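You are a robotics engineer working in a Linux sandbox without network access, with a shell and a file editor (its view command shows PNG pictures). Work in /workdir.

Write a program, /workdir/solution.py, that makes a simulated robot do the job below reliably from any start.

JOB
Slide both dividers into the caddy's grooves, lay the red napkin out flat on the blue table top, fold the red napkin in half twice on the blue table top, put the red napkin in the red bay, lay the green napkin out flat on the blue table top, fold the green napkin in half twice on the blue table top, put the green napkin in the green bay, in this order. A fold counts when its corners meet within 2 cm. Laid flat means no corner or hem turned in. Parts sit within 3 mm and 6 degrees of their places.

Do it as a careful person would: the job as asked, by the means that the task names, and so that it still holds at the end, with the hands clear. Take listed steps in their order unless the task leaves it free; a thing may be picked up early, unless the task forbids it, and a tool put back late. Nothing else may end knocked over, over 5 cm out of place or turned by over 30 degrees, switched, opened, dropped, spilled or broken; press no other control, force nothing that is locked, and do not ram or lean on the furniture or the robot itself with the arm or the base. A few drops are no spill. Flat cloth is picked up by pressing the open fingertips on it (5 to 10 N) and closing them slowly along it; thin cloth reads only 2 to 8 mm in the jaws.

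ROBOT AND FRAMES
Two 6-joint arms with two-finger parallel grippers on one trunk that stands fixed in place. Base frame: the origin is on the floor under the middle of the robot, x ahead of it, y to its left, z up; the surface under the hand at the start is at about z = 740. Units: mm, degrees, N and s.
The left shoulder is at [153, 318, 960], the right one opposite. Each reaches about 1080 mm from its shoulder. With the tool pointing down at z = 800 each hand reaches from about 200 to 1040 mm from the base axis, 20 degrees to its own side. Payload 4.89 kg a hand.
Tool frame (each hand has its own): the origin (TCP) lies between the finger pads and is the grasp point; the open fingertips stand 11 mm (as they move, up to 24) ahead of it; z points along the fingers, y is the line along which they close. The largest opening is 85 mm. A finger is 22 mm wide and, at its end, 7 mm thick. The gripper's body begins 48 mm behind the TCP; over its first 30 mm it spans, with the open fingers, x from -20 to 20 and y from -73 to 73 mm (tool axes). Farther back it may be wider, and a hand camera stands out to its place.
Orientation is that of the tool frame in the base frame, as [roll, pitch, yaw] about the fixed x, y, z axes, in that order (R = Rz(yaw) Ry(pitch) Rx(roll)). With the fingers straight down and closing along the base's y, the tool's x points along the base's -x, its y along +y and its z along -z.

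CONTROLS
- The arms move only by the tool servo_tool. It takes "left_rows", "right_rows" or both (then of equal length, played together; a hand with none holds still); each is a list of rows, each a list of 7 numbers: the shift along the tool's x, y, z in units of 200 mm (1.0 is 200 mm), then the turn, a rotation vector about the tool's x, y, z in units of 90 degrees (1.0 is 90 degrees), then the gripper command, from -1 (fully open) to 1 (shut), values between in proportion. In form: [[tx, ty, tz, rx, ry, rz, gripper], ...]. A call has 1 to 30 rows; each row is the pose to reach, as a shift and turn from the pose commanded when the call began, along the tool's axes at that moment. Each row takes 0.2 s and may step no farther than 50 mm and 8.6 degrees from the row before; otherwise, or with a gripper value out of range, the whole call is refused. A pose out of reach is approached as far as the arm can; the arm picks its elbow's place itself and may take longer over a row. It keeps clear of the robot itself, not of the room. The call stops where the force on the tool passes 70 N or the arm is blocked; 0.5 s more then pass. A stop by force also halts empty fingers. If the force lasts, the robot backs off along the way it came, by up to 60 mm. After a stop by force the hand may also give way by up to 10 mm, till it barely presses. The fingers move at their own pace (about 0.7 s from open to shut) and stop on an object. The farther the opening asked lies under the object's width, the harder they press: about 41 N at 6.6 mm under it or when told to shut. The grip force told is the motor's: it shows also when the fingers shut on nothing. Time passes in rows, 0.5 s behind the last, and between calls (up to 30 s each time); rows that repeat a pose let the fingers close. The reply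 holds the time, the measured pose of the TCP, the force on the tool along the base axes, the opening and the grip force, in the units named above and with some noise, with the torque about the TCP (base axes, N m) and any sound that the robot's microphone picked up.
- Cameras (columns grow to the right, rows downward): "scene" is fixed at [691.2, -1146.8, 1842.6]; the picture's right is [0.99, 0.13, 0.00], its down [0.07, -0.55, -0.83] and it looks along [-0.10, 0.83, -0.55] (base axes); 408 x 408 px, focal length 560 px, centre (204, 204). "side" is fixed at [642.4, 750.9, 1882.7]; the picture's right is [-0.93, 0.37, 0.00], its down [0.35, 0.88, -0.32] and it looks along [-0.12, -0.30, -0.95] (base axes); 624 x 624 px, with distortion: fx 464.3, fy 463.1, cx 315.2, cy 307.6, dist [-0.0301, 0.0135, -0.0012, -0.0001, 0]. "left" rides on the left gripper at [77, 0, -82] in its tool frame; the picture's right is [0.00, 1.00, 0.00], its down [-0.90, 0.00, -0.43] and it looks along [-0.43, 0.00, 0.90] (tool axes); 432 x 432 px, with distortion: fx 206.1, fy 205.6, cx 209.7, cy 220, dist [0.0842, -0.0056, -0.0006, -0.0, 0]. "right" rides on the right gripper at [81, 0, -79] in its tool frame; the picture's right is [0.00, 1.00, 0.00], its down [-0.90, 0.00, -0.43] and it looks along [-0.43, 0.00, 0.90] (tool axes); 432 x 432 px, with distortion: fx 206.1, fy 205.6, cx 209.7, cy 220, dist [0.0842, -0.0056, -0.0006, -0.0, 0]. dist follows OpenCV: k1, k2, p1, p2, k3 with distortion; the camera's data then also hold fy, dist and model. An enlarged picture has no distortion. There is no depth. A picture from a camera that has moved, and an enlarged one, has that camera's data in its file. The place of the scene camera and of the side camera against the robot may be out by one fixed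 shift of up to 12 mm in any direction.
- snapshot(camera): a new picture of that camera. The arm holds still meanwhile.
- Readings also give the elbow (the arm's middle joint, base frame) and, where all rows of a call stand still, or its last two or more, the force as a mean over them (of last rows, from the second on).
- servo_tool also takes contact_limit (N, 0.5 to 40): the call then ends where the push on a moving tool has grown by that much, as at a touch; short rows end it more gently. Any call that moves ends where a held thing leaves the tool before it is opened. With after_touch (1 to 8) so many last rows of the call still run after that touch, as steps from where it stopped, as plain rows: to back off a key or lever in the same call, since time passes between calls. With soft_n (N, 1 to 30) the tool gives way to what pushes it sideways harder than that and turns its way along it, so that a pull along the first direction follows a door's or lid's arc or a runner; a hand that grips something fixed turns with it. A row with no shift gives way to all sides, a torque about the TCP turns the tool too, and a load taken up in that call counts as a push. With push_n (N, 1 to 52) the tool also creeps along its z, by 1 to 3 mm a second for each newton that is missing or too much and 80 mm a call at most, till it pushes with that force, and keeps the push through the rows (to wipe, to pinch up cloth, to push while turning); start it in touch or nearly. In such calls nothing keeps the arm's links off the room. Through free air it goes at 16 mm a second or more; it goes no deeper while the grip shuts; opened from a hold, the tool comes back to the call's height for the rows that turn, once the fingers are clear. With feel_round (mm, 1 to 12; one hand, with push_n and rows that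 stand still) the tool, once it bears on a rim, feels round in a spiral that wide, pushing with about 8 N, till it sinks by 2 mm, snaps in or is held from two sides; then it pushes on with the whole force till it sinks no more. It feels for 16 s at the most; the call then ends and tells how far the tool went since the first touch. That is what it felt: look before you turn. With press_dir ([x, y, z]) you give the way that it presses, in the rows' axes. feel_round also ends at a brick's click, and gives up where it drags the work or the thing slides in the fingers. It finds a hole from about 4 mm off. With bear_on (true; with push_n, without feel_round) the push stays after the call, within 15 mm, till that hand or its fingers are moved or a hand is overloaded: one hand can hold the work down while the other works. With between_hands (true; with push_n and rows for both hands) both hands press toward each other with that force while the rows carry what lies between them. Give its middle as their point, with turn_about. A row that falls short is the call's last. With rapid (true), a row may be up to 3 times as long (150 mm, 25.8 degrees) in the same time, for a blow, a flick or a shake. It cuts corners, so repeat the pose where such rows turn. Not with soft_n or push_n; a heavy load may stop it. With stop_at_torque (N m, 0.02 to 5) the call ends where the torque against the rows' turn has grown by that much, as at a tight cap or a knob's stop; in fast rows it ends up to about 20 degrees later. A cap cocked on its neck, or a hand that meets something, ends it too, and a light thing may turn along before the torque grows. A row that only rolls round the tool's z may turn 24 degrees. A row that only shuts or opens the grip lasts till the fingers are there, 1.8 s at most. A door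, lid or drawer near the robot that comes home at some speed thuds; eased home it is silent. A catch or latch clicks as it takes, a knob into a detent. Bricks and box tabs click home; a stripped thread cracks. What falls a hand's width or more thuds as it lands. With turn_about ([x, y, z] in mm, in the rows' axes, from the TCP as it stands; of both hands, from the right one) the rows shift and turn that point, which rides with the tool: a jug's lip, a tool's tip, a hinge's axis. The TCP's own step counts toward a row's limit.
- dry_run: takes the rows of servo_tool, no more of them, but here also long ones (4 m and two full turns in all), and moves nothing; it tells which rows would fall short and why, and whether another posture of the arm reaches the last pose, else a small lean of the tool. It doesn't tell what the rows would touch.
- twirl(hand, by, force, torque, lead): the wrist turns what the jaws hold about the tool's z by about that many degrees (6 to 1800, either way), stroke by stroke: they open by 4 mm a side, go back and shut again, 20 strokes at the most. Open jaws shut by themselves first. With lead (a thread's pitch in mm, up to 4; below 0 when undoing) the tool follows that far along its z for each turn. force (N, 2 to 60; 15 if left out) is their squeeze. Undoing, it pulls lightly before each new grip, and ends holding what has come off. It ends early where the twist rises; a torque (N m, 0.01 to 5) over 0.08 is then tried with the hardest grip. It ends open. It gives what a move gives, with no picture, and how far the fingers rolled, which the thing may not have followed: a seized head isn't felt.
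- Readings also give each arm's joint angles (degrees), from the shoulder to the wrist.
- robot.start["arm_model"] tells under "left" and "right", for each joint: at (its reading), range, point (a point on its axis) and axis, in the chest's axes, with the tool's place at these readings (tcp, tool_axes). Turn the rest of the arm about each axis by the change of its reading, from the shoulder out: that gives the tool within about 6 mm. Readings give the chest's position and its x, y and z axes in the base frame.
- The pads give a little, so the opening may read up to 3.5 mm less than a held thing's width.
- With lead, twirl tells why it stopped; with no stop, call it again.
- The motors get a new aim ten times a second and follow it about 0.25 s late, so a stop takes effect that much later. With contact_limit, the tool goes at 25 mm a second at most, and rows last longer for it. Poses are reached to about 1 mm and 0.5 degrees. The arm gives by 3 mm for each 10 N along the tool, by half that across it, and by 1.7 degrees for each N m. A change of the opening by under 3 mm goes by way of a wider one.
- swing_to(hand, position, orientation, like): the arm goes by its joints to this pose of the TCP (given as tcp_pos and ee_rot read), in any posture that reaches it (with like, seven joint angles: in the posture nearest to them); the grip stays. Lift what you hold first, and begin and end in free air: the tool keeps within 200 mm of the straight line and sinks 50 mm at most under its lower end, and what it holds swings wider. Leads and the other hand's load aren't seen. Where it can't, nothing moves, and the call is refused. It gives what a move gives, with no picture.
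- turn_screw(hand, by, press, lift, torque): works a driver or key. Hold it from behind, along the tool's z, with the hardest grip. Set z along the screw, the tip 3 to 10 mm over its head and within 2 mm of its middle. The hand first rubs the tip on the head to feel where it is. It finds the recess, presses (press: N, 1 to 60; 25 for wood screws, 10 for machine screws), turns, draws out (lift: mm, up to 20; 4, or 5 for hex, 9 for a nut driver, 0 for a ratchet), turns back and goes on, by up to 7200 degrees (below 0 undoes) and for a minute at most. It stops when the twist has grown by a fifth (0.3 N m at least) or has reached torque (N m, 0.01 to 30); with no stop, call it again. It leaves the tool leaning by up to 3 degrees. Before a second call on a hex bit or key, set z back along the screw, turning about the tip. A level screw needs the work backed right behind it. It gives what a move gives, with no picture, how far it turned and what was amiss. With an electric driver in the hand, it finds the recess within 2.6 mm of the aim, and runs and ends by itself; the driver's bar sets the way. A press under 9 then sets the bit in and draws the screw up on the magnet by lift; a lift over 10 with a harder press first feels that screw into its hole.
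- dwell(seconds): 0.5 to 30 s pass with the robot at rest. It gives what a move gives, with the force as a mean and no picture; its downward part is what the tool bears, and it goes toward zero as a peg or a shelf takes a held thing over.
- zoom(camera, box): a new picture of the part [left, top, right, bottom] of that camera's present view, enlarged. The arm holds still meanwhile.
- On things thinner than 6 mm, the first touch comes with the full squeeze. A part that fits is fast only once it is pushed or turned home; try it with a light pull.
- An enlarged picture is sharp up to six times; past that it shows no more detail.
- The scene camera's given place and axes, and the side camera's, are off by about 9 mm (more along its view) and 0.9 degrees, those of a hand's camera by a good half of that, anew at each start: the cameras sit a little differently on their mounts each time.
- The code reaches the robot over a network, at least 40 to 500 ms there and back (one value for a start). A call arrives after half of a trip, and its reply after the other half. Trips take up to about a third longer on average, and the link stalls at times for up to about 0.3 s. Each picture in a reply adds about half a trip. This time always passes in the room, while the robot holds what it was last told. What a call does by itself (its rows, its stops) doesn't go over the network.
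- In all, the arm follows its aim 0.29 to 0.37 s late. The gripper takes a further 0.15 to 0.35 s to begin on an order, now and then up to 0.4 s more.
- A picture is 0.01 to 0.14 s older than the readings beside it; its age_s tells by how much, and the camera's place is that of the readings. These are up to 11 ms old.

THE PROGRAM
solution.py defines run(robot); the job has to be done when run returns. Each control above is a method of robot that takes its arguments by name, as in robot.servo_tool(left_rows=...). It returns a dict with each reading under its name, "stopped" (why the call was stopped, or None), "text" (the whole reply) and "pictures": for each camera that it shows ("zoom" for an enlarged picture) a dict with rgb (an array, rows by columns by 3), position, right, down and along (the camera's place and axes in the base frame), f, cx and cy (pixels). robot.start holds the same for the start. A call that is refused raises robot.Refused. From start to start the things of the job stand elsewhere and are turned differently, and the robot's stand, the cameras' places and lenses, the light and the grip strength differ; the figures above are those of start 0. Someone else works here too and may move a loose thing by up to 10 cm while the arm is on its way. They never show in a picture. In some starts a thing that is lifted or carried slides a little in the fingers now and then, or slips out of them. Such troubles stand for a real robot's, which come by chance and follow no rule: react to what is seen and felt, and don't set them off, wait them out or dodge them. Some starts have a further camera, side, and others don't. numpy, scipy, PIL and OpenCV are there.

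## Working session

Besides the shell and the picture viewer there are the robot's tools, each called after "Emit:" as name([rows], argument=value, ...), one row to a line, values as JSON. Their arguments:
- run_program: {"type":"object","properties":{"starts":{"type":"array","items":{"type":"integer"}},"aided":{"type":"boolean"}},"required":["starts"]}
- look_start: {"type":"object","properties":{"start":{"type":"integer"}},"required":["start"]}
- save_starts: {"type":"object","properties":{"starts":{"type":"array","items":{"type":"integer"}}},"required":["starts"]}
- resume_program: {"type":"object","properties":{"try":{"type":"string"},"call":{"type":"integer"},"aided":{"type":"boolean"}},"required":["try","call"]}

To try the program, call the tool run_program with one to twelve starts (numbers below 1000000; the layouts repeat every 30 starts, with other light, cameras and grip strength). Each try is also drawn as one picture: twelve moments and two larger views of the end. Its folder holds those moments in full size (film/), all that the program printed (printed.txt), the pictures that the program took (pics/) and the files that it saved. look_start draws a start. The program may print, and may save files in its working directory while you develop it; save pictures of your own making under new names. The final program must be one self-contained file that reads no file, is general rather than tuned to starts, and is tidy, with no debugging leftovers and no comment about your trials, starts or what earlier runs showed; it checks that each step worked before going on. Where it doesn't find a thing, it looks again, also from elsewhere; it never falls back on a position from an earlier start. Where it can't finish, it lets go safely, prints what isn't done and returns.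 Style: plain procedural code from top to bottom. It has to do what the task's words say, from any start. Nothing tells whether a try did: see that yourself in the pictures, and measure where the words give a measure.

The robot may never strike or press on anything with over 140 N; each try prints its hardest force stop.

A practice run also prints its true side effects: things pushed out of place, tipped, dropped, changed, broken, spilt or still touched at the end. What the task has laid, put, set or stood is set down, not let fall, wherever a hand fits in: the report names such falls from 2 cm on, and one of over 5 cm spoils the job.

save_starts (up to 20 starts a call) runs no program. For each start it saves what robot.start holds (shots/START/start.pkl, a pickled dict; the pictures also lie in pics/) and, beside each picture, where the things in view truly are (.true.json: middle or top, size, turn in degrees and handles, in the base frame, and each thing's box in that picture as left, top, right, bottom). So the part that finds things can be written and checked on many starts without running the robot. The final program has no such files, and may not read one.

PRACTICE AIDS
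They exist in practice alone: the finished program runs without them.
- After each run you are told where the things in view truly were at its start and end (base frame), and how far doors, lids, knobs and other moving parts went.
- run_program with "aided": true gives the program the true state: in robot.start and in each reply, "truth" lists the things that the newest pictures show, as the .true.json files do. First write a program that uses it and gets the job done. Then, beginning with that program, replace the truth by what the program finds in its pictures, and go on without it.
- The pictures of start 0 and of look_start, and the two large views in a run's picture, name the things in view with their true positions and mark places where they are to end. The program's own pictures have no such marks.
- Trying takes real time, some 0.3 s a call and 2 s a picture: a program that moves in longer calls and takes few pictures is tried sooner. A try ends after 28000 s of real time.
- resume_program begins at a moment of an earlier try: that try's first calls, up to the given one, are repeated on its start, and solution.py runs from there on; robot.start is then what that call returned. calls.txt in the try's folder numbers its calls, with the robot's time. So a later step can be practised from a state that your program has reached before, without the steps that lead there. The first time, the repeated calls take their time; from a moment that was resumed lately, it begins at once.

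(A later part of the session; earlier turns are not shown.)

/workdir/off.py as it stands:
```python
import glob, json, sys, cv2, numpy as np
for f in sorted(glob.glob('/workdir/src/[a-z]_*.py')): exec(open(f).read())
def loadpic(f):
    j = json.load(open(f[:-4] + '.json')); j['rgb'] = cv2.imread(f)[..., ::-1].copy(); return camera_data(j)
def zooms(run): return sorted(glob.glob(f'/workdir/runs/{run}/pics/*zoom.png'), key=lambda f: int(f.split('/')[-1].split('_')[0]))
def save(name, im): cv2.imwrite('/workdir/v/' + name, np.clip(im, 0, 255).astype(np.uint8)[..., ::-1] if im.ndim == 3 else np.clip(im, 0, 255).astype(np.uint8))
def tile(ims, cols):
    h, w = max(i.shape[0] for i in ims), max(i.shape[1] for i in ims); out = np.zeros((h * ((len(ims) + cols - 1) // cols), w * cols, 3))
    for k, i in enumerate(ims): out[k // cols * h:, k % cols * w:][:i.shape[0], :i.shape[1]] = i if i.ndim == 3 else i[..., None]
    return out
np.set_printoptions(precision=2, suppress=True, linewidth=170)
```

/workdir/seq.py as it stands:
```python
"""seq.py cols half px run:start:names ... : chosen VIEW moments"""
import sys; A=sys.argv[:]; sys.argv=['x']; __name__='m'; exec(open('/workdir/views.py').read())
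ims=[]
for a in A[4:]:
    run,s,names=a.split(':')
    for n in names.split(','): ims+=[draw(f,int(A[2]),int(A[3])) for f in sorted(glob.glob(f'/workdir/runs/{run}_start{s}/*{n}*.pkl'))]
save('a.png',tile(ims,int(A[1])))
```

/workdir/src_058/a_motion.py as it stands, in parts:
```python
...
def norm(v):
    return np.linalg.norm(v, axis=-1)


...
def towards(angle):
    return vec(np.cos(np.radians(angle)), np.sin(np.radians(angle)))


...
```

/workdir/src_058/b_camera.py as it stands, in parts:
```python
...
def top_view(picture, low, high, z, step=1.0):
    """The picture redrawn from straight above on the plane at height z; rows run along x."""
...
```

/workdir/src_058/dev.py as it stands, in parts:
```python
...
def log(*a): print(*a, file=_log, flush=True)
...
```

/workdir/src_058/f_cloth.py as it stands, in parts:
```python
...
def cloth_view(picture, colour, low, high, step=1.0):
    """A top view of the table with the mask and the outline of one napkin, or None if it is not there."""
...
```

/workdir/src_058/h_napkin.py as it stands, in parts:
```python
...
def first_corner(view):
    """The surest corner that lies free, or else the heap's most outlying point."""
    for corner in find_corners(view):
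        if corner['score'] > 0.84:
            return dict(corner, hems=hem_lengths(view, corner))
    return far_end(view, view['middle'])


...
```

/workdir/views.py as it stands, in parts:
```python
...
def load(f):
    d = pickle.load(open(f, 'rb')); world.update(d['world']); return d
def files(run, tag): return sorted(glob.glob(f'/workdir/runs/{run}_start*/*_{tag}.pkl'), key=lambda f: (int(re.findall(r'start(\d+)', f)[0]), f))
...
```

Emit:
run_program(starts=[1], aided=true)

```text
start 1: the program ran to its end; ended at 152 s after 80 calls; force stops 0; side effects: none; picture: runs/059_start1/film.png
truly, at the start (base frame, mm): divider middle [560.0, 298.0, 766.0], turned -110.0 degrees; divider middle [648.0, 346.0, 766.0], turned -101.0 degrees; red napkin middle [475.0, 701.0, 759.0], its own corners [[462.0, 781.0, 741.0], [390.0, 681.0, 764.0], [434.0, 593.0, 741.0], [567.0, 773.0, 741.0]], 31% lying open; blue table top top [608.0, 380.0, 740.0], turned -90.0 degrees; red bay top [463.0, 45.0, 746.0], turned -90.0 degrees; green napkin middle [695.0, 690.0, 757.0], its own corners [[692.0, 796.0, 759.0], [682.0, 703.0, 741.0], [690.0, 562.0, 741.0], [730.0, 737.0, 741.0]], 25% lying open; green bay top [715.0, 45.0, 746.0], turned -90.0 degrees; table caddy middle [589.0, 45.0, 762.0], turned -90.0 degrees
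truly, at the end (base frame, mm): divider middle [560.0, 298.0, 766.0], turned -110.0 degrees; divider middle [648.0, 346.0, 766.0], turned -101.0 degrees; red napkin middle [475.0, 701.0, 759.0], its own corners [[462.0, 781.0, 741.0], [390.0, 681.0, 764.0], [434.0, 593.0, 741.0], [567.0, 773.0, 741.0]], 31% lying open; blue table top top [608.0, 380.0, 740.0], turned -90.0 degrees; red bay top [463.0, 45.0, 746.0], turned -90.0 degrees; green napkin middle [695.0, 690.0, 757.0], its own corners [[692.0, 796.0, 759.0], [682.0, 703.0, 741.0], [690.0, 562.0, 741.0], [730.0, 737.0, 741.0]], 25% lying open; green bay top [715.0, 45.0, 746.0], turned -90.0 degrees
[-41.32, -21.12, 0.0, 129.59, 108.46, 90.0, -41.34], 'range': [[-170.0, 170.0], [-95.0, 112.0], [0.0, 0.0], [2.0, 164.0], [-66.0, 273.0], [-170.0, 170.0], [-175.0, 175.0]], 'point': [[60.0, 420.0, 0.0], [151.1, 316.4, 0.0], [151.1, 316.4, 0.0], [-50.4, 313.6, 396.4], [228.8, 559.1, 272.2], [312.7, 463.7, 272.2], [387.8, 529.8, 172.2]], 'axis': [[0.0, 0.0, -1.0], [-0.6603, 0.751, 0.0], [0.0, 0.0, 0.0], [-0.6603, 0.751, 0.0], [0.6603, -0.751, 0.0], [0.751, 0.6603, -0.0001], [0.0001, 0.0001, 1.0]], 'slides': [False, False, False, False, False, False, False], 'tcp': [387.8, 529.7, 30.2], 'tool_axes': [[-1.0, 0.0004, 0.0001], [0.0004, 1.0, -0.0001], [-0.0001, -0.0001, -1.0]]}
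0 True [-0.1 -0.4  0.4] 3.9 [-28.5, 13.5, 0.0, 145.5, 158.8, 90.0, -0.1] [([-0.2, -1.2, 0.8], 0.2, False), ([-0.7, -0.9, 0.9], 0.0, False), ([0.1, -1.1, 0.3], 1.3, False), ([-0.7, -1.9, 1.0], 0.5, False)]
-120 True [0. 0. 0.] 2.9 [-30.2, 13.1, 0.0, 146.7, 160.0, 90.0, -121.8] [([0.2, 1.3, 0.6], 0.1, False), ([-0.3, 1.4, 0.3], 3.2, False), ([-0.6, 1.3, 0.9], 0.6, False), ([0.2, 0.9, 0.5], -0.2, False)]
-140 True [0. 0. 0.] 2.2 [-30.4, 13.1, 0.0, 146.5, 159.6, 89.9, -142.1] [([-1.0, -0.5, 0.2], 5.3, False), ([-1.6, -0.9, 0.5], 7.9, False), ([-0.4, -1.1, 0.4], 7.4, False), ([-0.3, 0.1, 0.1], 5.2, False)]
-150 True [0. 0. 0.] 4.5 [-30.1, 13.1, 0.0, 146.4, 159.6, 90.0, -151.6] [([-0.0, -0.4, 1.2], 0.3, False), ([-0.0, -0.4, 0.5], 1.0, False), ([-0.2, -0.2, 0.1], -0.8, False), ([0.6, -1.1, 0.8], -0.4, False)]
-157 True [0. 0. 0.] 4.0 [-30.1, 13.2, 0.0, 146.3, 159.5, 90.0, -158.4] [([-1.0, 0.2, 0.6], 0.0, False), ([-0.3, -0.2, 0.4], -0.2, False), ([0.4, -0.8, 0.3], 1.9, False), ([0.4, -1.1, 0.7], 0.6, False)]
-163 True [0. 0. 0.] 3.7 [-30.3, 13.2, 0.0, 146.3, 159.4, 90.0, -165.0] [([-0.9, -1.0, 0.6], 0.0, False), ([-0.0, -0.8, 0.4], 0.0, False), ([-0.2, -0.4, 0.4], -0.1, False), ([-0.0, -0.2, 0.9], 0.0, False)]
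140 True [0. 0. 0.] 2.7 [-29.9, 13.9, 0.0, 145.6, 159.8, 90.4, 138.4] [([0.5, 0.1, 0.4], 5.5, False), ([1.0, 0.2, 0.1], 4.6, False), ([0.7, 0.6, 0.4], 3.8, False), ([0.2, 0.4, 0.2], 2.8, False)]
155 True [0. 0. 0.] 4.0 [-30.1, 13.6, 0.0, 145.6, 159.3, 90.2, 153.0] [([-0.2, -0.2, 0.6], 0.0, False), ([-0.6, -0.2, 0.4], -0.1, False), ([-0.2, -0.1, 0.4], 1.2, False), ([0.3, -0.1, 0.4], 0.5, False)]
163 True [0. 0. 0.] 2.8 [-30.2, 13.6, 0.0, 145.7, 159.4, 90.1, 161.0] [([1.4, -0.4, 0.3], 2.6, False), ([1.1, 0.5, 0.2], 1.9, False), ([0.7, 0.7, 0.2], 2.9, False), ([0.7, -0.2, -0.0], 3.0, False)]
```

```bash
cd /workdir && python3 - <<'EOF'
import glob,re
for f in sorted(glob.glob('runs/04[89]_start*/log.txt')+glob.glob('runs/05[08]_start*/log.txt')):
    L=open(f).read().split('\n')
    for i,l in enumerate(L):
        m=re.search(r"shut (\{.*)",l)
        if m:
            d=eval(m[1])
            for h,v in d.items():
                if abs(v[1]-6)>11 or (i and 'force on' in L[i-1]):
                    prev=[x for x in L[:i] if 'VIEW' in x and 'corner' not in x.split()[3] and 'side' not in x.split()[3]][-1]
                    print(f[5:16],h,v,'STOP' if 'force on' in L[i-1] else '',prev.split('VIEW')[1][:110])
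EOF
cat runs/059_start1/calls.txt | head -5
```

```text
048_start24 left (0.5, 20.1, 22.5, 0.1)   10_strip 0.53 [([389.0, 194.0], 49, 0.88), ([540.0, 192.0], 135, 0.88), ([541.0, 499.0], -136, 0.86), ([388.0
048_start25 left (0.2, 43.1, 24.5, 2.5)   10_strip 0.54 [([386.0, 501.0], -43, 0.9), ([540.0, 191.0], 135, 0.87), ([387.0, 192.0], 47, 0.71)]
048_start25 left (4.5, 2.5, 22.4, 0.1) STOP  22_heap 1.03 [([387.0, 506.0], -45, 0.88), ([685.0, 194.0], 132, 0.87), ([693.0, 492.0], -142, 0.84), ([383.0
048_start26 left (2.0, 52.9, 24.2, 0.9)   19_strip 0.53 [([387.0, 189.0], 49, 0.88), ([539.0, 193.0], 136, 0.85), ([538.0, 498.0], -135, 0.82), ([385.0
048_start26 left (4.5, 0.0, 25.0, 1.4) STOP  26_heap 0.73 [([394.0, 404.0], -27, 0.84), ([634.0, 485.0], -119, 0.72)]
048_start26 left (1.7, 39.7, 0.0, 35.7)   26_heap 0.73 [([394.0, 404.0], -27, 0.84), ([634.0, 485.0], -119, 0.72)]
048_start26 left (4.4, 2.0, 10.4, 0.0) STOP  26_heap 0.73 [([394.0, 404.0], -27, 0.84), ([634.0, 485.0], -119, 0.72)]
048_start27 left (4.2, 23.8, 1.6, 30.8)   18_laid 1.02 [([408.0, 224.0], 42, 0.88), ([408.0, 518.0], -43, 0.85), ([704.0, 210.0], 133, 0.85)]
048_start27 left (4.5, 23.2, 2.1, 15.7)   27_heap 1.02 [([379.0, 205.0], 41, 0.87), ([679.0, 186.0], 132, 0.86), ([396.0, 495.0], -46, 0.84)]
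048_start28 left (4.5, 23.9, 0.1, 27.1)   14_kite 0.24 [([450.0, 322.0], 24, 0.85), ([614.0, 272.0], 116, 0.78)]
048_start28 left (3.4, 21.8, 1.3, 37.7)   14_kite 0.24 [([450.0, 322.0], 24, 0.85), ([614.0, 272.0], 116, 0.78)]
048_start29 left (2.8, 18.3, 8.4, 22.0)   05_heap 0.59 [([417.0, 519.0], -44, 0.92), ([674.0, 211.0], 129, 0.68)]
048_start29 left (2.8, 21.0, 0.0, 18.3)   06_kite 0.28 [([542.0, 283.0], 84, 0.81), ([651.0, 384.0], -179, 0.75)]
048_start32 left (1.9, 35.7, 21.5, 1.3)   14_strip 0.53 [([390.0, 200.0], 43, 0.92), ([395.0, 502.0], -42, 0.88), ([546.0, 507.0], -135, 0.73)]
049_start37 left (1.5, 21.1, 2.5, 24.7)   17_packet 0.27 [([375.0, 221.0], 41, 0.75), ([523.0, 210.0], 123, 0.69), ([544.0, 356.0], -142, 0.69)]
049_start38 left (2.9, 31.8, 1.9, 31.3)   19_kite 0.32 []
049_start41 left (1.5, 45.9, 22.4, 1.2)   14_strip 0.53 [([385.0, 500.0], -43, 0.87), ([538.0, 499.0], -136, 0.87), ([539.0, 193.0], 136, 0.87), ([387.
049_start41 left (4.1, 41.0, 0.0, 19.6)   19_heap 0.25 [([457.0, 435.0], -94, 0.78), ([447.0, 189.0], 87, 0.65)]
049_start41 left (3.5, 28.0, 0.1, 18.6)   19_heap 0.25 [([457.0, 435.0], -94, 0.78), ([447.0, 189.0], 87, 0.65)]
049_start42 left (3.8, 1.2, 15.0, 0.0) STOP  20_heap 1.02 [([376.0, 458.0], -40, 0.89), ([666.0, 465.0], -127, 0.79), ([689.0, 177.0], 139, 0.62)]
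049_start42 left (3.2, -32.4, 1.6, 30.8)   23_kite 0.31 [([453.0, 226.0], 66, 0.88), ([447.0, 412.0], -16, 0.85), ([641.0, 355.0], -170, 0.78), ([532.0,
049_start42 left (1.9, 18.0, 2.6, 30.8)   24_kite 0.15 []
049_start43 left (3.5, 55.9, 1.7, 38.7)   04_laid 0.98 [([391.0, 482.0], -38, 0.91), ([425.0, 179.0], 56, 0.86), ([712.0, 210.0], 138, 0.65)]
049_start43 left (4.4, 17.5, 0.3, 28.7)   11_laid 0.93 [([401.0, 220.0], 40, 0.86), ([418.0, 521.0], -48, 0.86), ([682.0, 232.0], 142, 0.74)]
049_start46 left (2.0, 27.4, 22.4, 0.0)   12_strip 0.53 [([386.0, 498.0], -42, 0.84), ([538.0, 193.0], 135, 0.84), ([540.0, 497.0], -138, 0.81), ([386.
050_start48 left (4.5, 2.3, 27.6, 0.0) STOP  10_strip 0.54 [([543.0, 512.0], -138, 0.88), ([369.0, 223.0], 44, 0.8), ([406.0, 211.0], 58, 0.67), ([531.0, 
050_start48 right (2.9, 0.6, 27.8, 0.6) STOP  10_strip 0.54 [([543.0, 512.0], -138, 0.88), ([369.0, 223.0], 44, 0.8), ([406.0, 211.0], 58, 0.67), ([531.0, 
050_start49 left (3.9, 0.6, 1.2, 0.1) STOP  07_heap 1.02 [([401.0, 512.0], -43, 0.9), ([704.0, 516.0], -134, 0.87)]
050_start49 left (4.5, -0.3, 13.0, 0.0) STOP  07_heap 1.02 [([401.0, 512.0], -43, 0.9), ([704.0, 516.0], -134, 0.87)]
050_start52 left (4.5, 0.2, 20.0, 0.0) STOP  14_heap 1.02 [([384.0, 502.0], -42, 0.92), ([689.0, 503.0], -136, 0.87), ([693.0, 207.0], 139, 0.82)]
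050_start53 left (4.2, -1.1, 14.1, 0.3) STOP  05_heap 0.78 [([395.0, 479.0], -30, 0.87), ([700.0, 514.0], -139, 0.85), ([663.0, 223.0], 132, 0.74)]
050_start54 left (4.5, 3.0, 33.9, 1.5) STOP  14_heap 0.89 [([354.0, 462.0], -37, 0.92), ([659.0, 463.0], -138, 0.86), ([628.0, 178.0], 129, 0.73)]
050_start55 left (4.5, 19.2, 1.8, 44.3)   13_flat 1.02 [([359.0, 215.0], 43, 0.88), ([349.0, 514.0], -38, 0.85), ([658.0, 501.0], -146, 0.77), ([650.0,
050_start55 left (1.9, 42.9, 24.3, 2.2)   14_strip 0.53 [([540.0, 210.0], 135, 0.86), ([541.0, 514.0], -138, 0.84), ([388.0, 517.0], -46, 0.75), ([389.
050_start56 left (4.4, 0.5, 0.0, 0.0) STOP  25_heap 0.88 [([404.0, 506.0], -44, 0.87), ([703.0, 478.0], -147, 0.84)]
050_start57 left (2.1, 36.0, 1.2, 32.1)   09_kite 0.25 [([607.0, 330.0], 138, 0.89)]
050_start58 left (4.5, 0.3, 8.5, 0.1) STOP  07_heap 1.0 [([391.0, 518.0], -42, 0.89), ([695.0, 513.0], -135, 0.86), ([686.0, 245.0], 150, 0.72)]
058_start60 left (2.1, -8.2, 0.0, 31.3)   04_laid 1.02 [([395.0, 519.0], -43, 0.9), ([400.0, 217.0], 45, 0.9), ([703.0, 222.0], 135, 0.79)]
058_start60 left (4.3, 39.7, 1.6, 39.0)   04_laid 1.02 [([395.0, 519.0], -43, 0.9), ([400.0, 217.0], 45, 0.9), ([703.0, 222.0], 135, 0.79)]
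058_start61 left (1.1, 22.0, 2.1, 38.2)   01_heap 0.33 [([433.0, 594.0], 32, 0.93), ([567.0, 773.0], -114, 0.67)]
058_start61 left (2.7, -21.7, 1.6, 36.6)   04_laid 1.04 [([397.0, 503.0], -41, 0.92), ([708.0, 216.0], 139, 0.88), ([411.0, 204.0], 51, 0.87), ([705.0, 
058_start63 left (2.9, 73.5, 0.0, 16.8)   05_laid 1.02 [([398.0, 214.0], 45, 0.91), ([393.0, 515.0], -41, 0.9), ([704.0, 223.0], 143, 0.86)]
058_start63 left (2.9, 34.9, 2.0, 21.1)   05_laid 1.02 [([398.0, 214.0], 45, 0.91), ([393.0, 515.0], -41, 0.9), ([704.0, 223.0], 143, 0.86)]
058_start64 left (3.2, 31.2, 1.7, 25.3)   05_laid 1.0 [([397.0, 216.0], 44, 0.91), ([704.0, 511.0], -139, 0.89), ([398.0, 514.0], -41, 0.88)]
058_start70 left (3.0, -5.3, 1.8, 35.8)   13_laid 1.0 [([402.0, 509.0], -42, 0.8), ([404.0, 216.0], 40, 0.8), ([684.0, 208.0], 125, 0.69)]
058_start71 left (3.8, 21.9, 2.1, 25.4)   02_drawn 0.34 [([433.0, 593.0], 33, 0.91)]
1 1.8 s servo_tool
2 4.9 s servo_tool
3 6.3 s servo_tool
4 8.7 s servo_tool
5 9.9 s servo_tool
```

```bash
cd /workdir && python3 seq.py 6 170 260 049:37:24_kite,26_kite 049:38:19_kite,20_kite,21_kite 049:39:20_kite,23_kite 049:43:18_kite,20_kite 049:45:25_kite,27_kite,28_kite 050:50:19_kite,21_kite 050:52:19_kite 050:57:07_kite,09_kite,12_kite 050:59:15_kite,16_kite,17_kite,20_kite 050:48:26_kite 058:65:03_kite
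```

```text
(no output)
```

View /workdir/v/a.png

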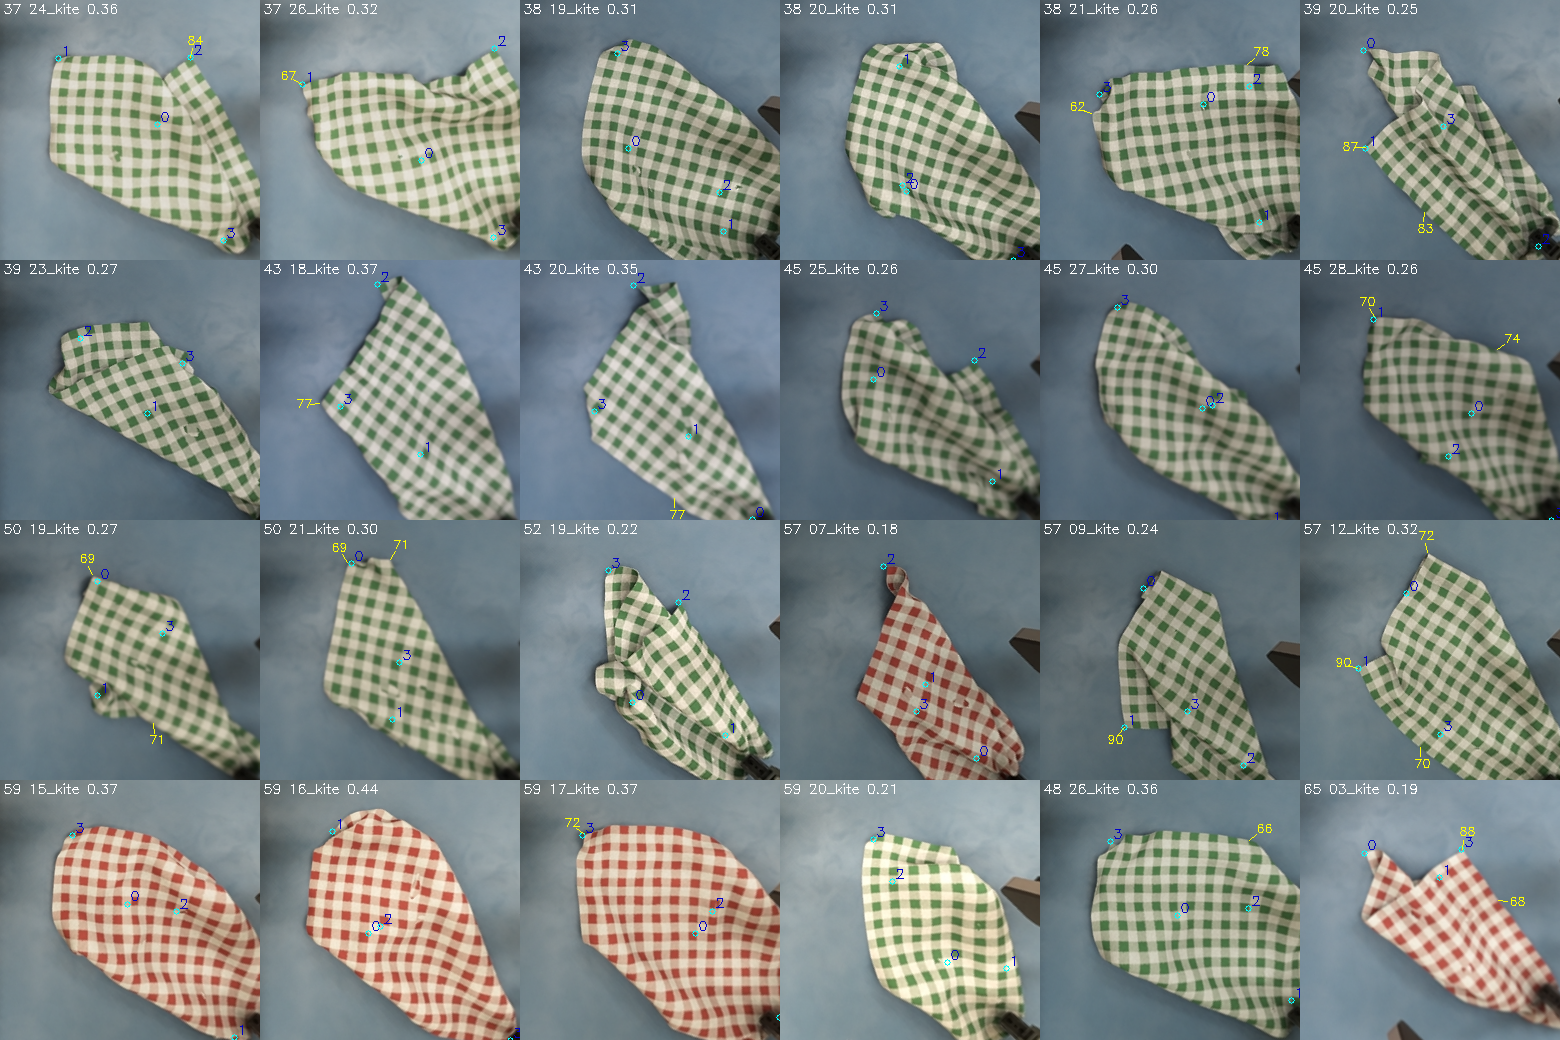

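```bash
cd /workdir && python3 brief.py 049 | grep "^#[0-9]*r" | cut -c1-150; cat > /tmp/al.py <<'EOF'
import sys; A=sys.argv[:]; sys.argv=['x']; __name__='m'; exec(open('/workdir/views.py').read())
def grain(view, point):
    slope = (ndimage.gaussian_filter(view['ink'], 1.5, (1, 0)) + 1j * ndimage.gaussian_filter(view['ink'], 1.5, (0, 1)))
    near = (norm(view['places'] - point) < 15) & ndimage.binary_erosion(view['mask'], iterations=3)
    s = slope[near]
    m = (s ** 4 / (abs(s) ** 2+1e-12)).sum() / (abs(s) ** 2).sum()
    return m
for run,tag in (('050','heap'),('058','heap'),('058','drawn')):
    for f in files(run,tag):
        d=load(f)
        if d['box'] is None: continue
        v=cloth_view(d['picture'],d['colour'],*d['box'])
        c=first_corner(v)
        if c['hems'].max()==0: continue
        out=[]
        for al,ins in ((62,22),(22,62),(50,20)):
            p=c['tip']+al*towards(c['inward']-45)+ins*towards(c['inward']+45)
            m=grain(v,p+18*towards(c['inward']))*np.exp(-4j*np.radians(c['inward']-45))
            out.append('%5.2f(%3d,%.2f)'%(m.real,np.degrees(np.angle(m))/4,abs(m)))
        print(f[14:],d['colour'],c['tip'].round(),round(c['inward']),c['hems'].round(),*out)
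EOF
python3 /tmp/al.py
```

```text
#36r 01_heap@145:.33 g62/22 p2.1 02_kite:.2 L318 [0. 0.] g32/32 p6.7 03_kite:.23 L327 [79. 66.] g62/22 p2.9 04_kite:.2 L333 [0. 0.] g32/32 p1.8 05_kit
#37r 01_heap@212:.33 g62/22 p2.1 02_kite:.31 L344 [108. 149.] p1.7 03_tria:.57 p1.9 04_laid:1.01 c1 c12 07_side:.23 h0.0 I c10 09_side:.23 h1.8 U1.6 c
#38r 01_heap@178:.33 g62/22 p1.9 02_kite:.29 L348 [ 95. 134.] p2.1 03_tria:.5 p2.1 04_laid:.98 c3 c2 c6 c1 09_flat:.98 p1.9/1.9 10_stri@367:.56 <19,28
#39r 01_heap@165:.33 g62/22 p2.0 02_kite:.23 L328 [ 51. 114.] p1.8 03_tria:.47 p1.9 04_laid:1.02 c3 c2 c3 c8 09_side:.23 h3.0 I c6 11_flat:1.02 p4.7/2
#40r 01_heap@137:.33 g62/22 p2.0 02_kite:.33 L349 [114. 119.] p1.7 03_tria:.54 p1.3 04_laid:.98 c1 c18 07_side:.27 h3.2 I c5 c1 c25 11_side:.27 h5.0 S
#41r 01_heap@149:.33 g62/22 p1.8 02_kite:.26 L342 [ 84. 135.] p3.1 03_tria:.52 p2.4 04_laid:1.02 c2 c16 07_side:.26 h1.2 I c10 09_side:.25 h0.5 U1.5 c
#42r 01_heap@199:.33 g62/22 p2.0 02_kite:.29 L346 [105. 108.] p1.9 03_tria:.53 p2.1 04_laid:1.01 c4 c24 07_side:.27 h1.2 I c8 09_side:.3 h6.8 S c20 11
#43r 01_heap@149:.33 g62/22 p2.1 02_kite:.33 L342 [ 84. 140.] p1.6 03_tria:.39 p2.1 04_laid:.98 c1 c6 cNone p1.7/2.0 08_laid:.89 c4 c6 p2.2/1.5 11_lai
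#44r 01_heap@270:.33 g62/22 p2.1 02_kite:.33 L348 [105. 117.] p2.0 03_tria:.53 p2.9 04_laid:.93 c1 c0 p0.0/2.0 p2.1 07_laid:.98 c1 c2 c2 c3 12_flat:.9
#45r 01_heap@140:.33 g62/22 p2.0 02_kite:.29 L349 [ 93. 128.] p0.5 p2.5 03_tria:.39 p1.6 04_laid:.97 c1 c10 07_side:.26 h4.0 S c15 09_side:.32 h1.2 I 
#46r 01_heap@175:.33 g62/22 p2.2 02_kite:.3 L333 [ 99. 105.] p1.5 03_tria:.56 p2.7 04_laid:1.0 c2 c13 07_side:.23 h1.2 I c6 c0 c4 11_flat:1.03 p2.0/2.
#47r 01_heap@165:.33 g62/22 p2.2 02_kite:.32 L350 [134. 126.] p1.8 03_tria:.56 p1.9 04_laid:1.04 c1 c3 c7 08_side:.27 h4.2 S c8 10_side:.31 h4.2 S c9 
050_start48/01_heap.pkl red [434. 593.] 32 [75. 60.] -0.12(-34,0.16)  0.27(  1,0.27) -0.01( 23,0.11)
050_start48/12_heap.pkl green [690. 562.] 51 [100.  81.] -0.14(-37,0.16)  0.02(-21,0.36)  0.03(-19,0.14)
050_start48/25_heap.pkl green [696. 506.] -136 [285. 287.]  0.32( -2,0.33)  0.25(  0,0.25)  0.27(  0,0.27)
050_start49/01_heap.pkl red [433. 593.] 33 [75. 60.] -0.15(-35,0.18)  0.29(  0,0.29) -0.04( 27,0.14)
050_start49/07_heap.pkl red [401. 512.] -43 [ 79. 287.]  0.45(  0,0.45)  0.32( -1,0.33)  0.38( -1,0.39)
050_start49/08_heap.pkl green [690. 562.] 52 [98. 81.] -0.18(-35,0.22) -0.01(-23,0.35)  0.04(-18,0.12)
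050_start49/09_heap.pkl green [698. 550.] 62 [84. 95.]  0.11( -5,0.12) -0.04(-24,0.29)  0.38( -1,0.38)
050_start50/01_heap.pkl red [433. 592.] 33 [78. 59.] -0.10(-34,0.14)  0.22( -2,0.22) -0.04( 26,0.13)
050_start50/18_heap.pkl green [690. 561.] 52 [100.  81.] -0.10(-40,0.10)  0.02(-21,0.34)  0.07(-13,0.12)
050_start51/01_heap.pkl red [433. 593.] 32 [75. 60.] -0.11(-33,0.15)  0.28(  0,0.28) -0.01( 24,0.09)
050_start51/18_heap.pkl green [690. 562.] 53 [98. 80.] -0.19(-38,0.21) -0.01(-23,0.33)  0.01(-21,0.09)
050_start51/19_heap.pkl green [699. 549.] 63 [84. 86.] -0.10( 35,0.13) -0.24(-39,0.26)  0.07( 14,0.13)
050_start52/01_heap.pkl red [433. 593.] 32 [78. 58.] -0.15(-37,0.17)  0.29(  1,0.30) -0.01( 24,0.12)
050_start52/14_heap.pkl red [384. 501.] -42 [259. 287.]  0.46( -4,0.48)  0.40( -3,0.41)  0.42( -2,0.43)
050_start52/15_heap.pkl green [689. 561.] 52 [98. 81.] -0.16(-36,0.20) -0.03(-23,0.37)  0.05(-16,0.13)
050_start52/18_heap.pkl green [660. 249.] 162 [113. 134.]  0.37(  0,0.37)  0.16( -6,0.17)  0.31( -1,0.31)
050_start53/01_heap.pkl red [433. 593.] 32 [78. 60.] -0.17(-37,0.19)  0.34(  0,0.34) -0.01( 23,0.15)
050_start53/05_heap.pkl red [395. 479.] -30 [ 99. 200.]  0.43( -1,0.44)  0.37( -4,0.39)  0.40( -2,0.41)
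050_start53/06_heap.pkl green [689. 561.] 53 [98. 80.] -0.19(-36,0.22) -0.04(-24,0.37)  0.02(-19,0.12)
050_start54/01_heap.pkl red [434. 593.] 32 [76. 59.] -0.14(-36,0.17)  0.27( -3,0.29) -0.05( 27,0.14)
050_start54/14_heap.pkl red [354. 462.] -37 [215. 162.]  0.38( -3,0.39)  0.29( -2,0.29)  0.32( -4,0.33)
050_start54/15_heap.pkl green [690. 561.] 52 [99. 81.] -0.13(-37,0.15) -0.03(-23,0.33)  0.06(-17,0.16)
050_start55/01_heap.pkl red [433. 594.] 32 [78. 58.] -0.20(-38,0.22)  0.35( -1,0.35) -0.04( 26,0.16)
050_start55/16_heap.pkl green [690. 562.] 52 [100.  81.] -0.19(-35,0.24) -0.08(-25,0.42)  0.03(-19,0.15)
050_start55/17_heap.pkl green [703. 552.] 65 [99. 96.] -0.15( 31,0.26) -0.25(-32,0.39) -0.03( 25,0.17)
050_start56/01_heap.pkl red [435. 594.] 32 [75. 58.] -0.15(-36,0.18)  0.31(  0,0.31) -0.03( 25,0.13)
050_start56/12_heap.pkl green [691. 562.] 52 [98. 80.] -0.16(-36,0.19)  0.01(-22,0.36)  0.03(-19,0.13)
050_start56/25_heap.pkl green [404. 506.] -44 [162. 237.]  0.44(  0,0.44)  0.31( -2,0.32)  0.37( -2,0.38)
050_start57/01_heap.pkl red [433. 594.] 32 [76. 58.] -0.17(-37,0.20)  0.33(  0,0.33) -0.06( 28,0.16)
050_start57/05_heap.pkl red [680. 272.] 164 [ 25. 225.]  0.40(  0,0.40)  0.25(  0,0.25)  0.38( -1,0.38)
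050_start57/08_heap.pkl green [690. 562.] 52 [100.  81.] -0.19(-36,0.23) -0.01(-22,0.36)  0.02(-21,0.16)
050_start58/01_heap.pkl red [434. 593.] 32 [75. 59.] -0.13(-36,0.16)  0.30(  0,0.30) -0.03( 25,0.13)
050_start58/07_heap.pkl red [391. 518.] -42 [263. 286.]  0.43( -5,0.46)  0.36( -5,0.39)  0.48( -5,0.52)
050_start58/08_heap.pkl green [690. 561.] 52 [98. 81.] -0.13(-35,0.17) -0.00(-22,0.36)  0.01(-20,0.12)
050_start59/01_heap.pkl red [432. 593.] 32 [75. 59.] -0.20(-38,0.23)  0.34(  0,0.34) -0.04( 27,0.12)
050_start59/14_heap.pkl red [662. 482.] -134 [286. 283.]  0.40(  2,0.41)  0.41( -1,0.42)  0.40(  0,0.40)
050_start59/18_heap.pkl green [689. 562.] 53 [98. 81.] -0.21(-35,0.27) -0.07(-24,0.41) -0.03(-25,0.13)
058_start60/01_heap.pkl red [433. 593.] 32 [75. 59.] -0.16(-36,0.19)  0.27( -2,0.27) -0.07( 29,0.15)
058_start61/01_heap.pkl red [433. 594.] 32 [75. 60.] -0.16(-36,0.19)  0.27(  0,0.27) -0.07( 28,0.17)
058_start62/01_heap.pkl red [433. 593.] 32 [75. 60.] -0.18(-38,0.20)  0.32(  0,0.32) -0.08( 29,0.15)
058_start62/04_heap.pkl green [689. 561.] 53 [99. 81.] -0.19(-36,0.23) -0.08(-25,0.40)  0.02(-20,0.12)
058_start63/01_heap.pkl red [433. 593.] 33 [75. 58.] -0.15(-37,0.18)  0.30(  0,0.30) -0.04( 26,0.15)
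058_start64/01_heap.pkl red [434. 594.] 32 [75. 58.] -0.15(-36,0.17)  0.30(  1,0.30) -0.02( 24,0.13)
058_start65/01_heap.pkl red [433. 594.] 33 [75. 59.] -0.18(-39,0.20)  0.34(  1,0.34) -0.02( 25,0.12)
058_start66/01_heap.pkl red [433. 592.] 32 [75. 59.] -0.16(-37,0.19)  0.25(  0,0.25) -0.05( 28,0.12)
058_start67/01_heap.pkl red [433. 593.] 32 [78. 59.] -0.18(-38,0.20)  0.30(  0,0.30) -0.06( 28,0.15)
058_start68/01_heap.pkl red [432. 593.] 32 [78. 60.] -0.08(-31,0.14)  0.21( -2,0.21) -0.01( 24,0.12)
058_start69/01_heap.pkl red [434. 593.] 32 [75. 58.] -0.15(-37,0.18)  0.27(  1,0.28) -0.04( 26,0.13)
058_start70/01_heap.pkl red [433. 594.] 32 [75. 60.] -0.16(-37,0.19)  0.25(  0,0.25) -0.06( 28,0.15)
058_start71/01_heap.pkl red [433. 593.] 33 [76. 60.] -0.10(-33,0.14)  0.26(  0,0.26) -0.03( 26,0.10)
058_start71/05_heap.pkl green [690. 562.] 52 [100.  81.] -0.11(-37,0.13)  0.03(-21,0.34)  0.03(-19,0.13)
058_start62/05_drawn.pkl green [646. 510.] 48 [ 92. 107.]  0.14( -2,0.14)  0.13( -1,0.13)  0.35( -1,0.35)
058_start63/02_drawn.pkl red [385. 564.] 32 [66. 79.] -0.05( 27,0.15)  0.04(-14,0.08)  0.16( 10,0.22)
058_start64/02_drawn.pkl red [386. 568.] 29 [66. 82.] -0.03( 25,0.18)  0.10(-10,0.13)  0.16( 12,0.25)
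058_start65/02_drawn.pkl red [386. 565.] 30 [69. 81.] -0.12( 30,0.22)  0.13( -6,0.15)  0.13( 13,0.22)
058_start69/02_drawn.pkl red [406. 580.] 30 [72. 84.] -0.25( 38,0.28)  0.12( -9,0.15)  0.07( 11,0.10)
058_start70/02_drawn.pkl red [383. 562.] 32 [69. 82.] -0.08( 28,0.20)  0.09( -4,0.09)  0.20(  9,0.24)
058_start71/02_drawn.pkl red [433. 593.] 33 [75. 61.] -0.09( 39,0.10)  0.22(  0,0.22) -0.03( 25,0.12)
058_start71/06_drawn.pkl green [620. 481.] 48 [69. 72.]  0.04(-11,0.05)  0.12(-10,0.17)  0.16(  5,0.17)
```

```bash
cd /workdir && cat > /tmp/fp.py <<'EOF'
import sys; A=sys.argv[:]; sys.argv=['x']; __name__='m'; exec(open('/workdir/views.py').read())
ims=[]
for f in A[1:]:
    d=load('/workdir/runs/'+f+'.pkl'); v=cloth_view(d['picture'],d['colour'],*d['box']); c=first_corner(v)
    half,px=100,500; step=2*half/px; mid=c['tip']+80*towards(c['inward'])
    im=np.ascontiguousarray(np.clip(top_view(d['picture'],mid-half,mid+half,743,step)['rgb'],0,255).astype(np.uint8)[:px,:px])
    P=lambda p: tuple(int(k) for k in ((p[:2]-mid+half)/step)[::-1])
    u,w=towards(c['inward']),towards(c['inward']+90)
    for (al,ins),col in (((62,22),(0,0,255)),((22,62),(255,255,0))):
        p=c['tip']+al*towards(c['inward']-45)+ins*towards(c['inward']+45)
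        for s in (-1,1): cv2.polylines(im,[np.array([P(p+s*a*u+b*w) for a,b in ((18,-11),(25,-11),(25,11),(18,11))])],True,col,1)
    for i,p in enumerate(np.array(d['truth'][0],float)): cv2.putText(im,str(i),P(p),0,0.6,(0,0,200),2)
    ims.append(im)
save('a.png',tile(ims,3))
EOF
python3 /tmp/fp.py 058_start60/01_heap 058_start62/04_heap 058_start62/05_drawn && cp v/a.png v/b.png && python3 seq.py 6 200 260 050:53:02_kite 050:55:02_kite 050:57:02_kite 049:36:02_kite 049:39:02_kite 049:46:02_kite 058:60:02_kite 058:61:02_kite 058:62:02_kite 058:66:02_kite 058:67:02_kite 058:68:02_kite
```

```text
(no output)
```

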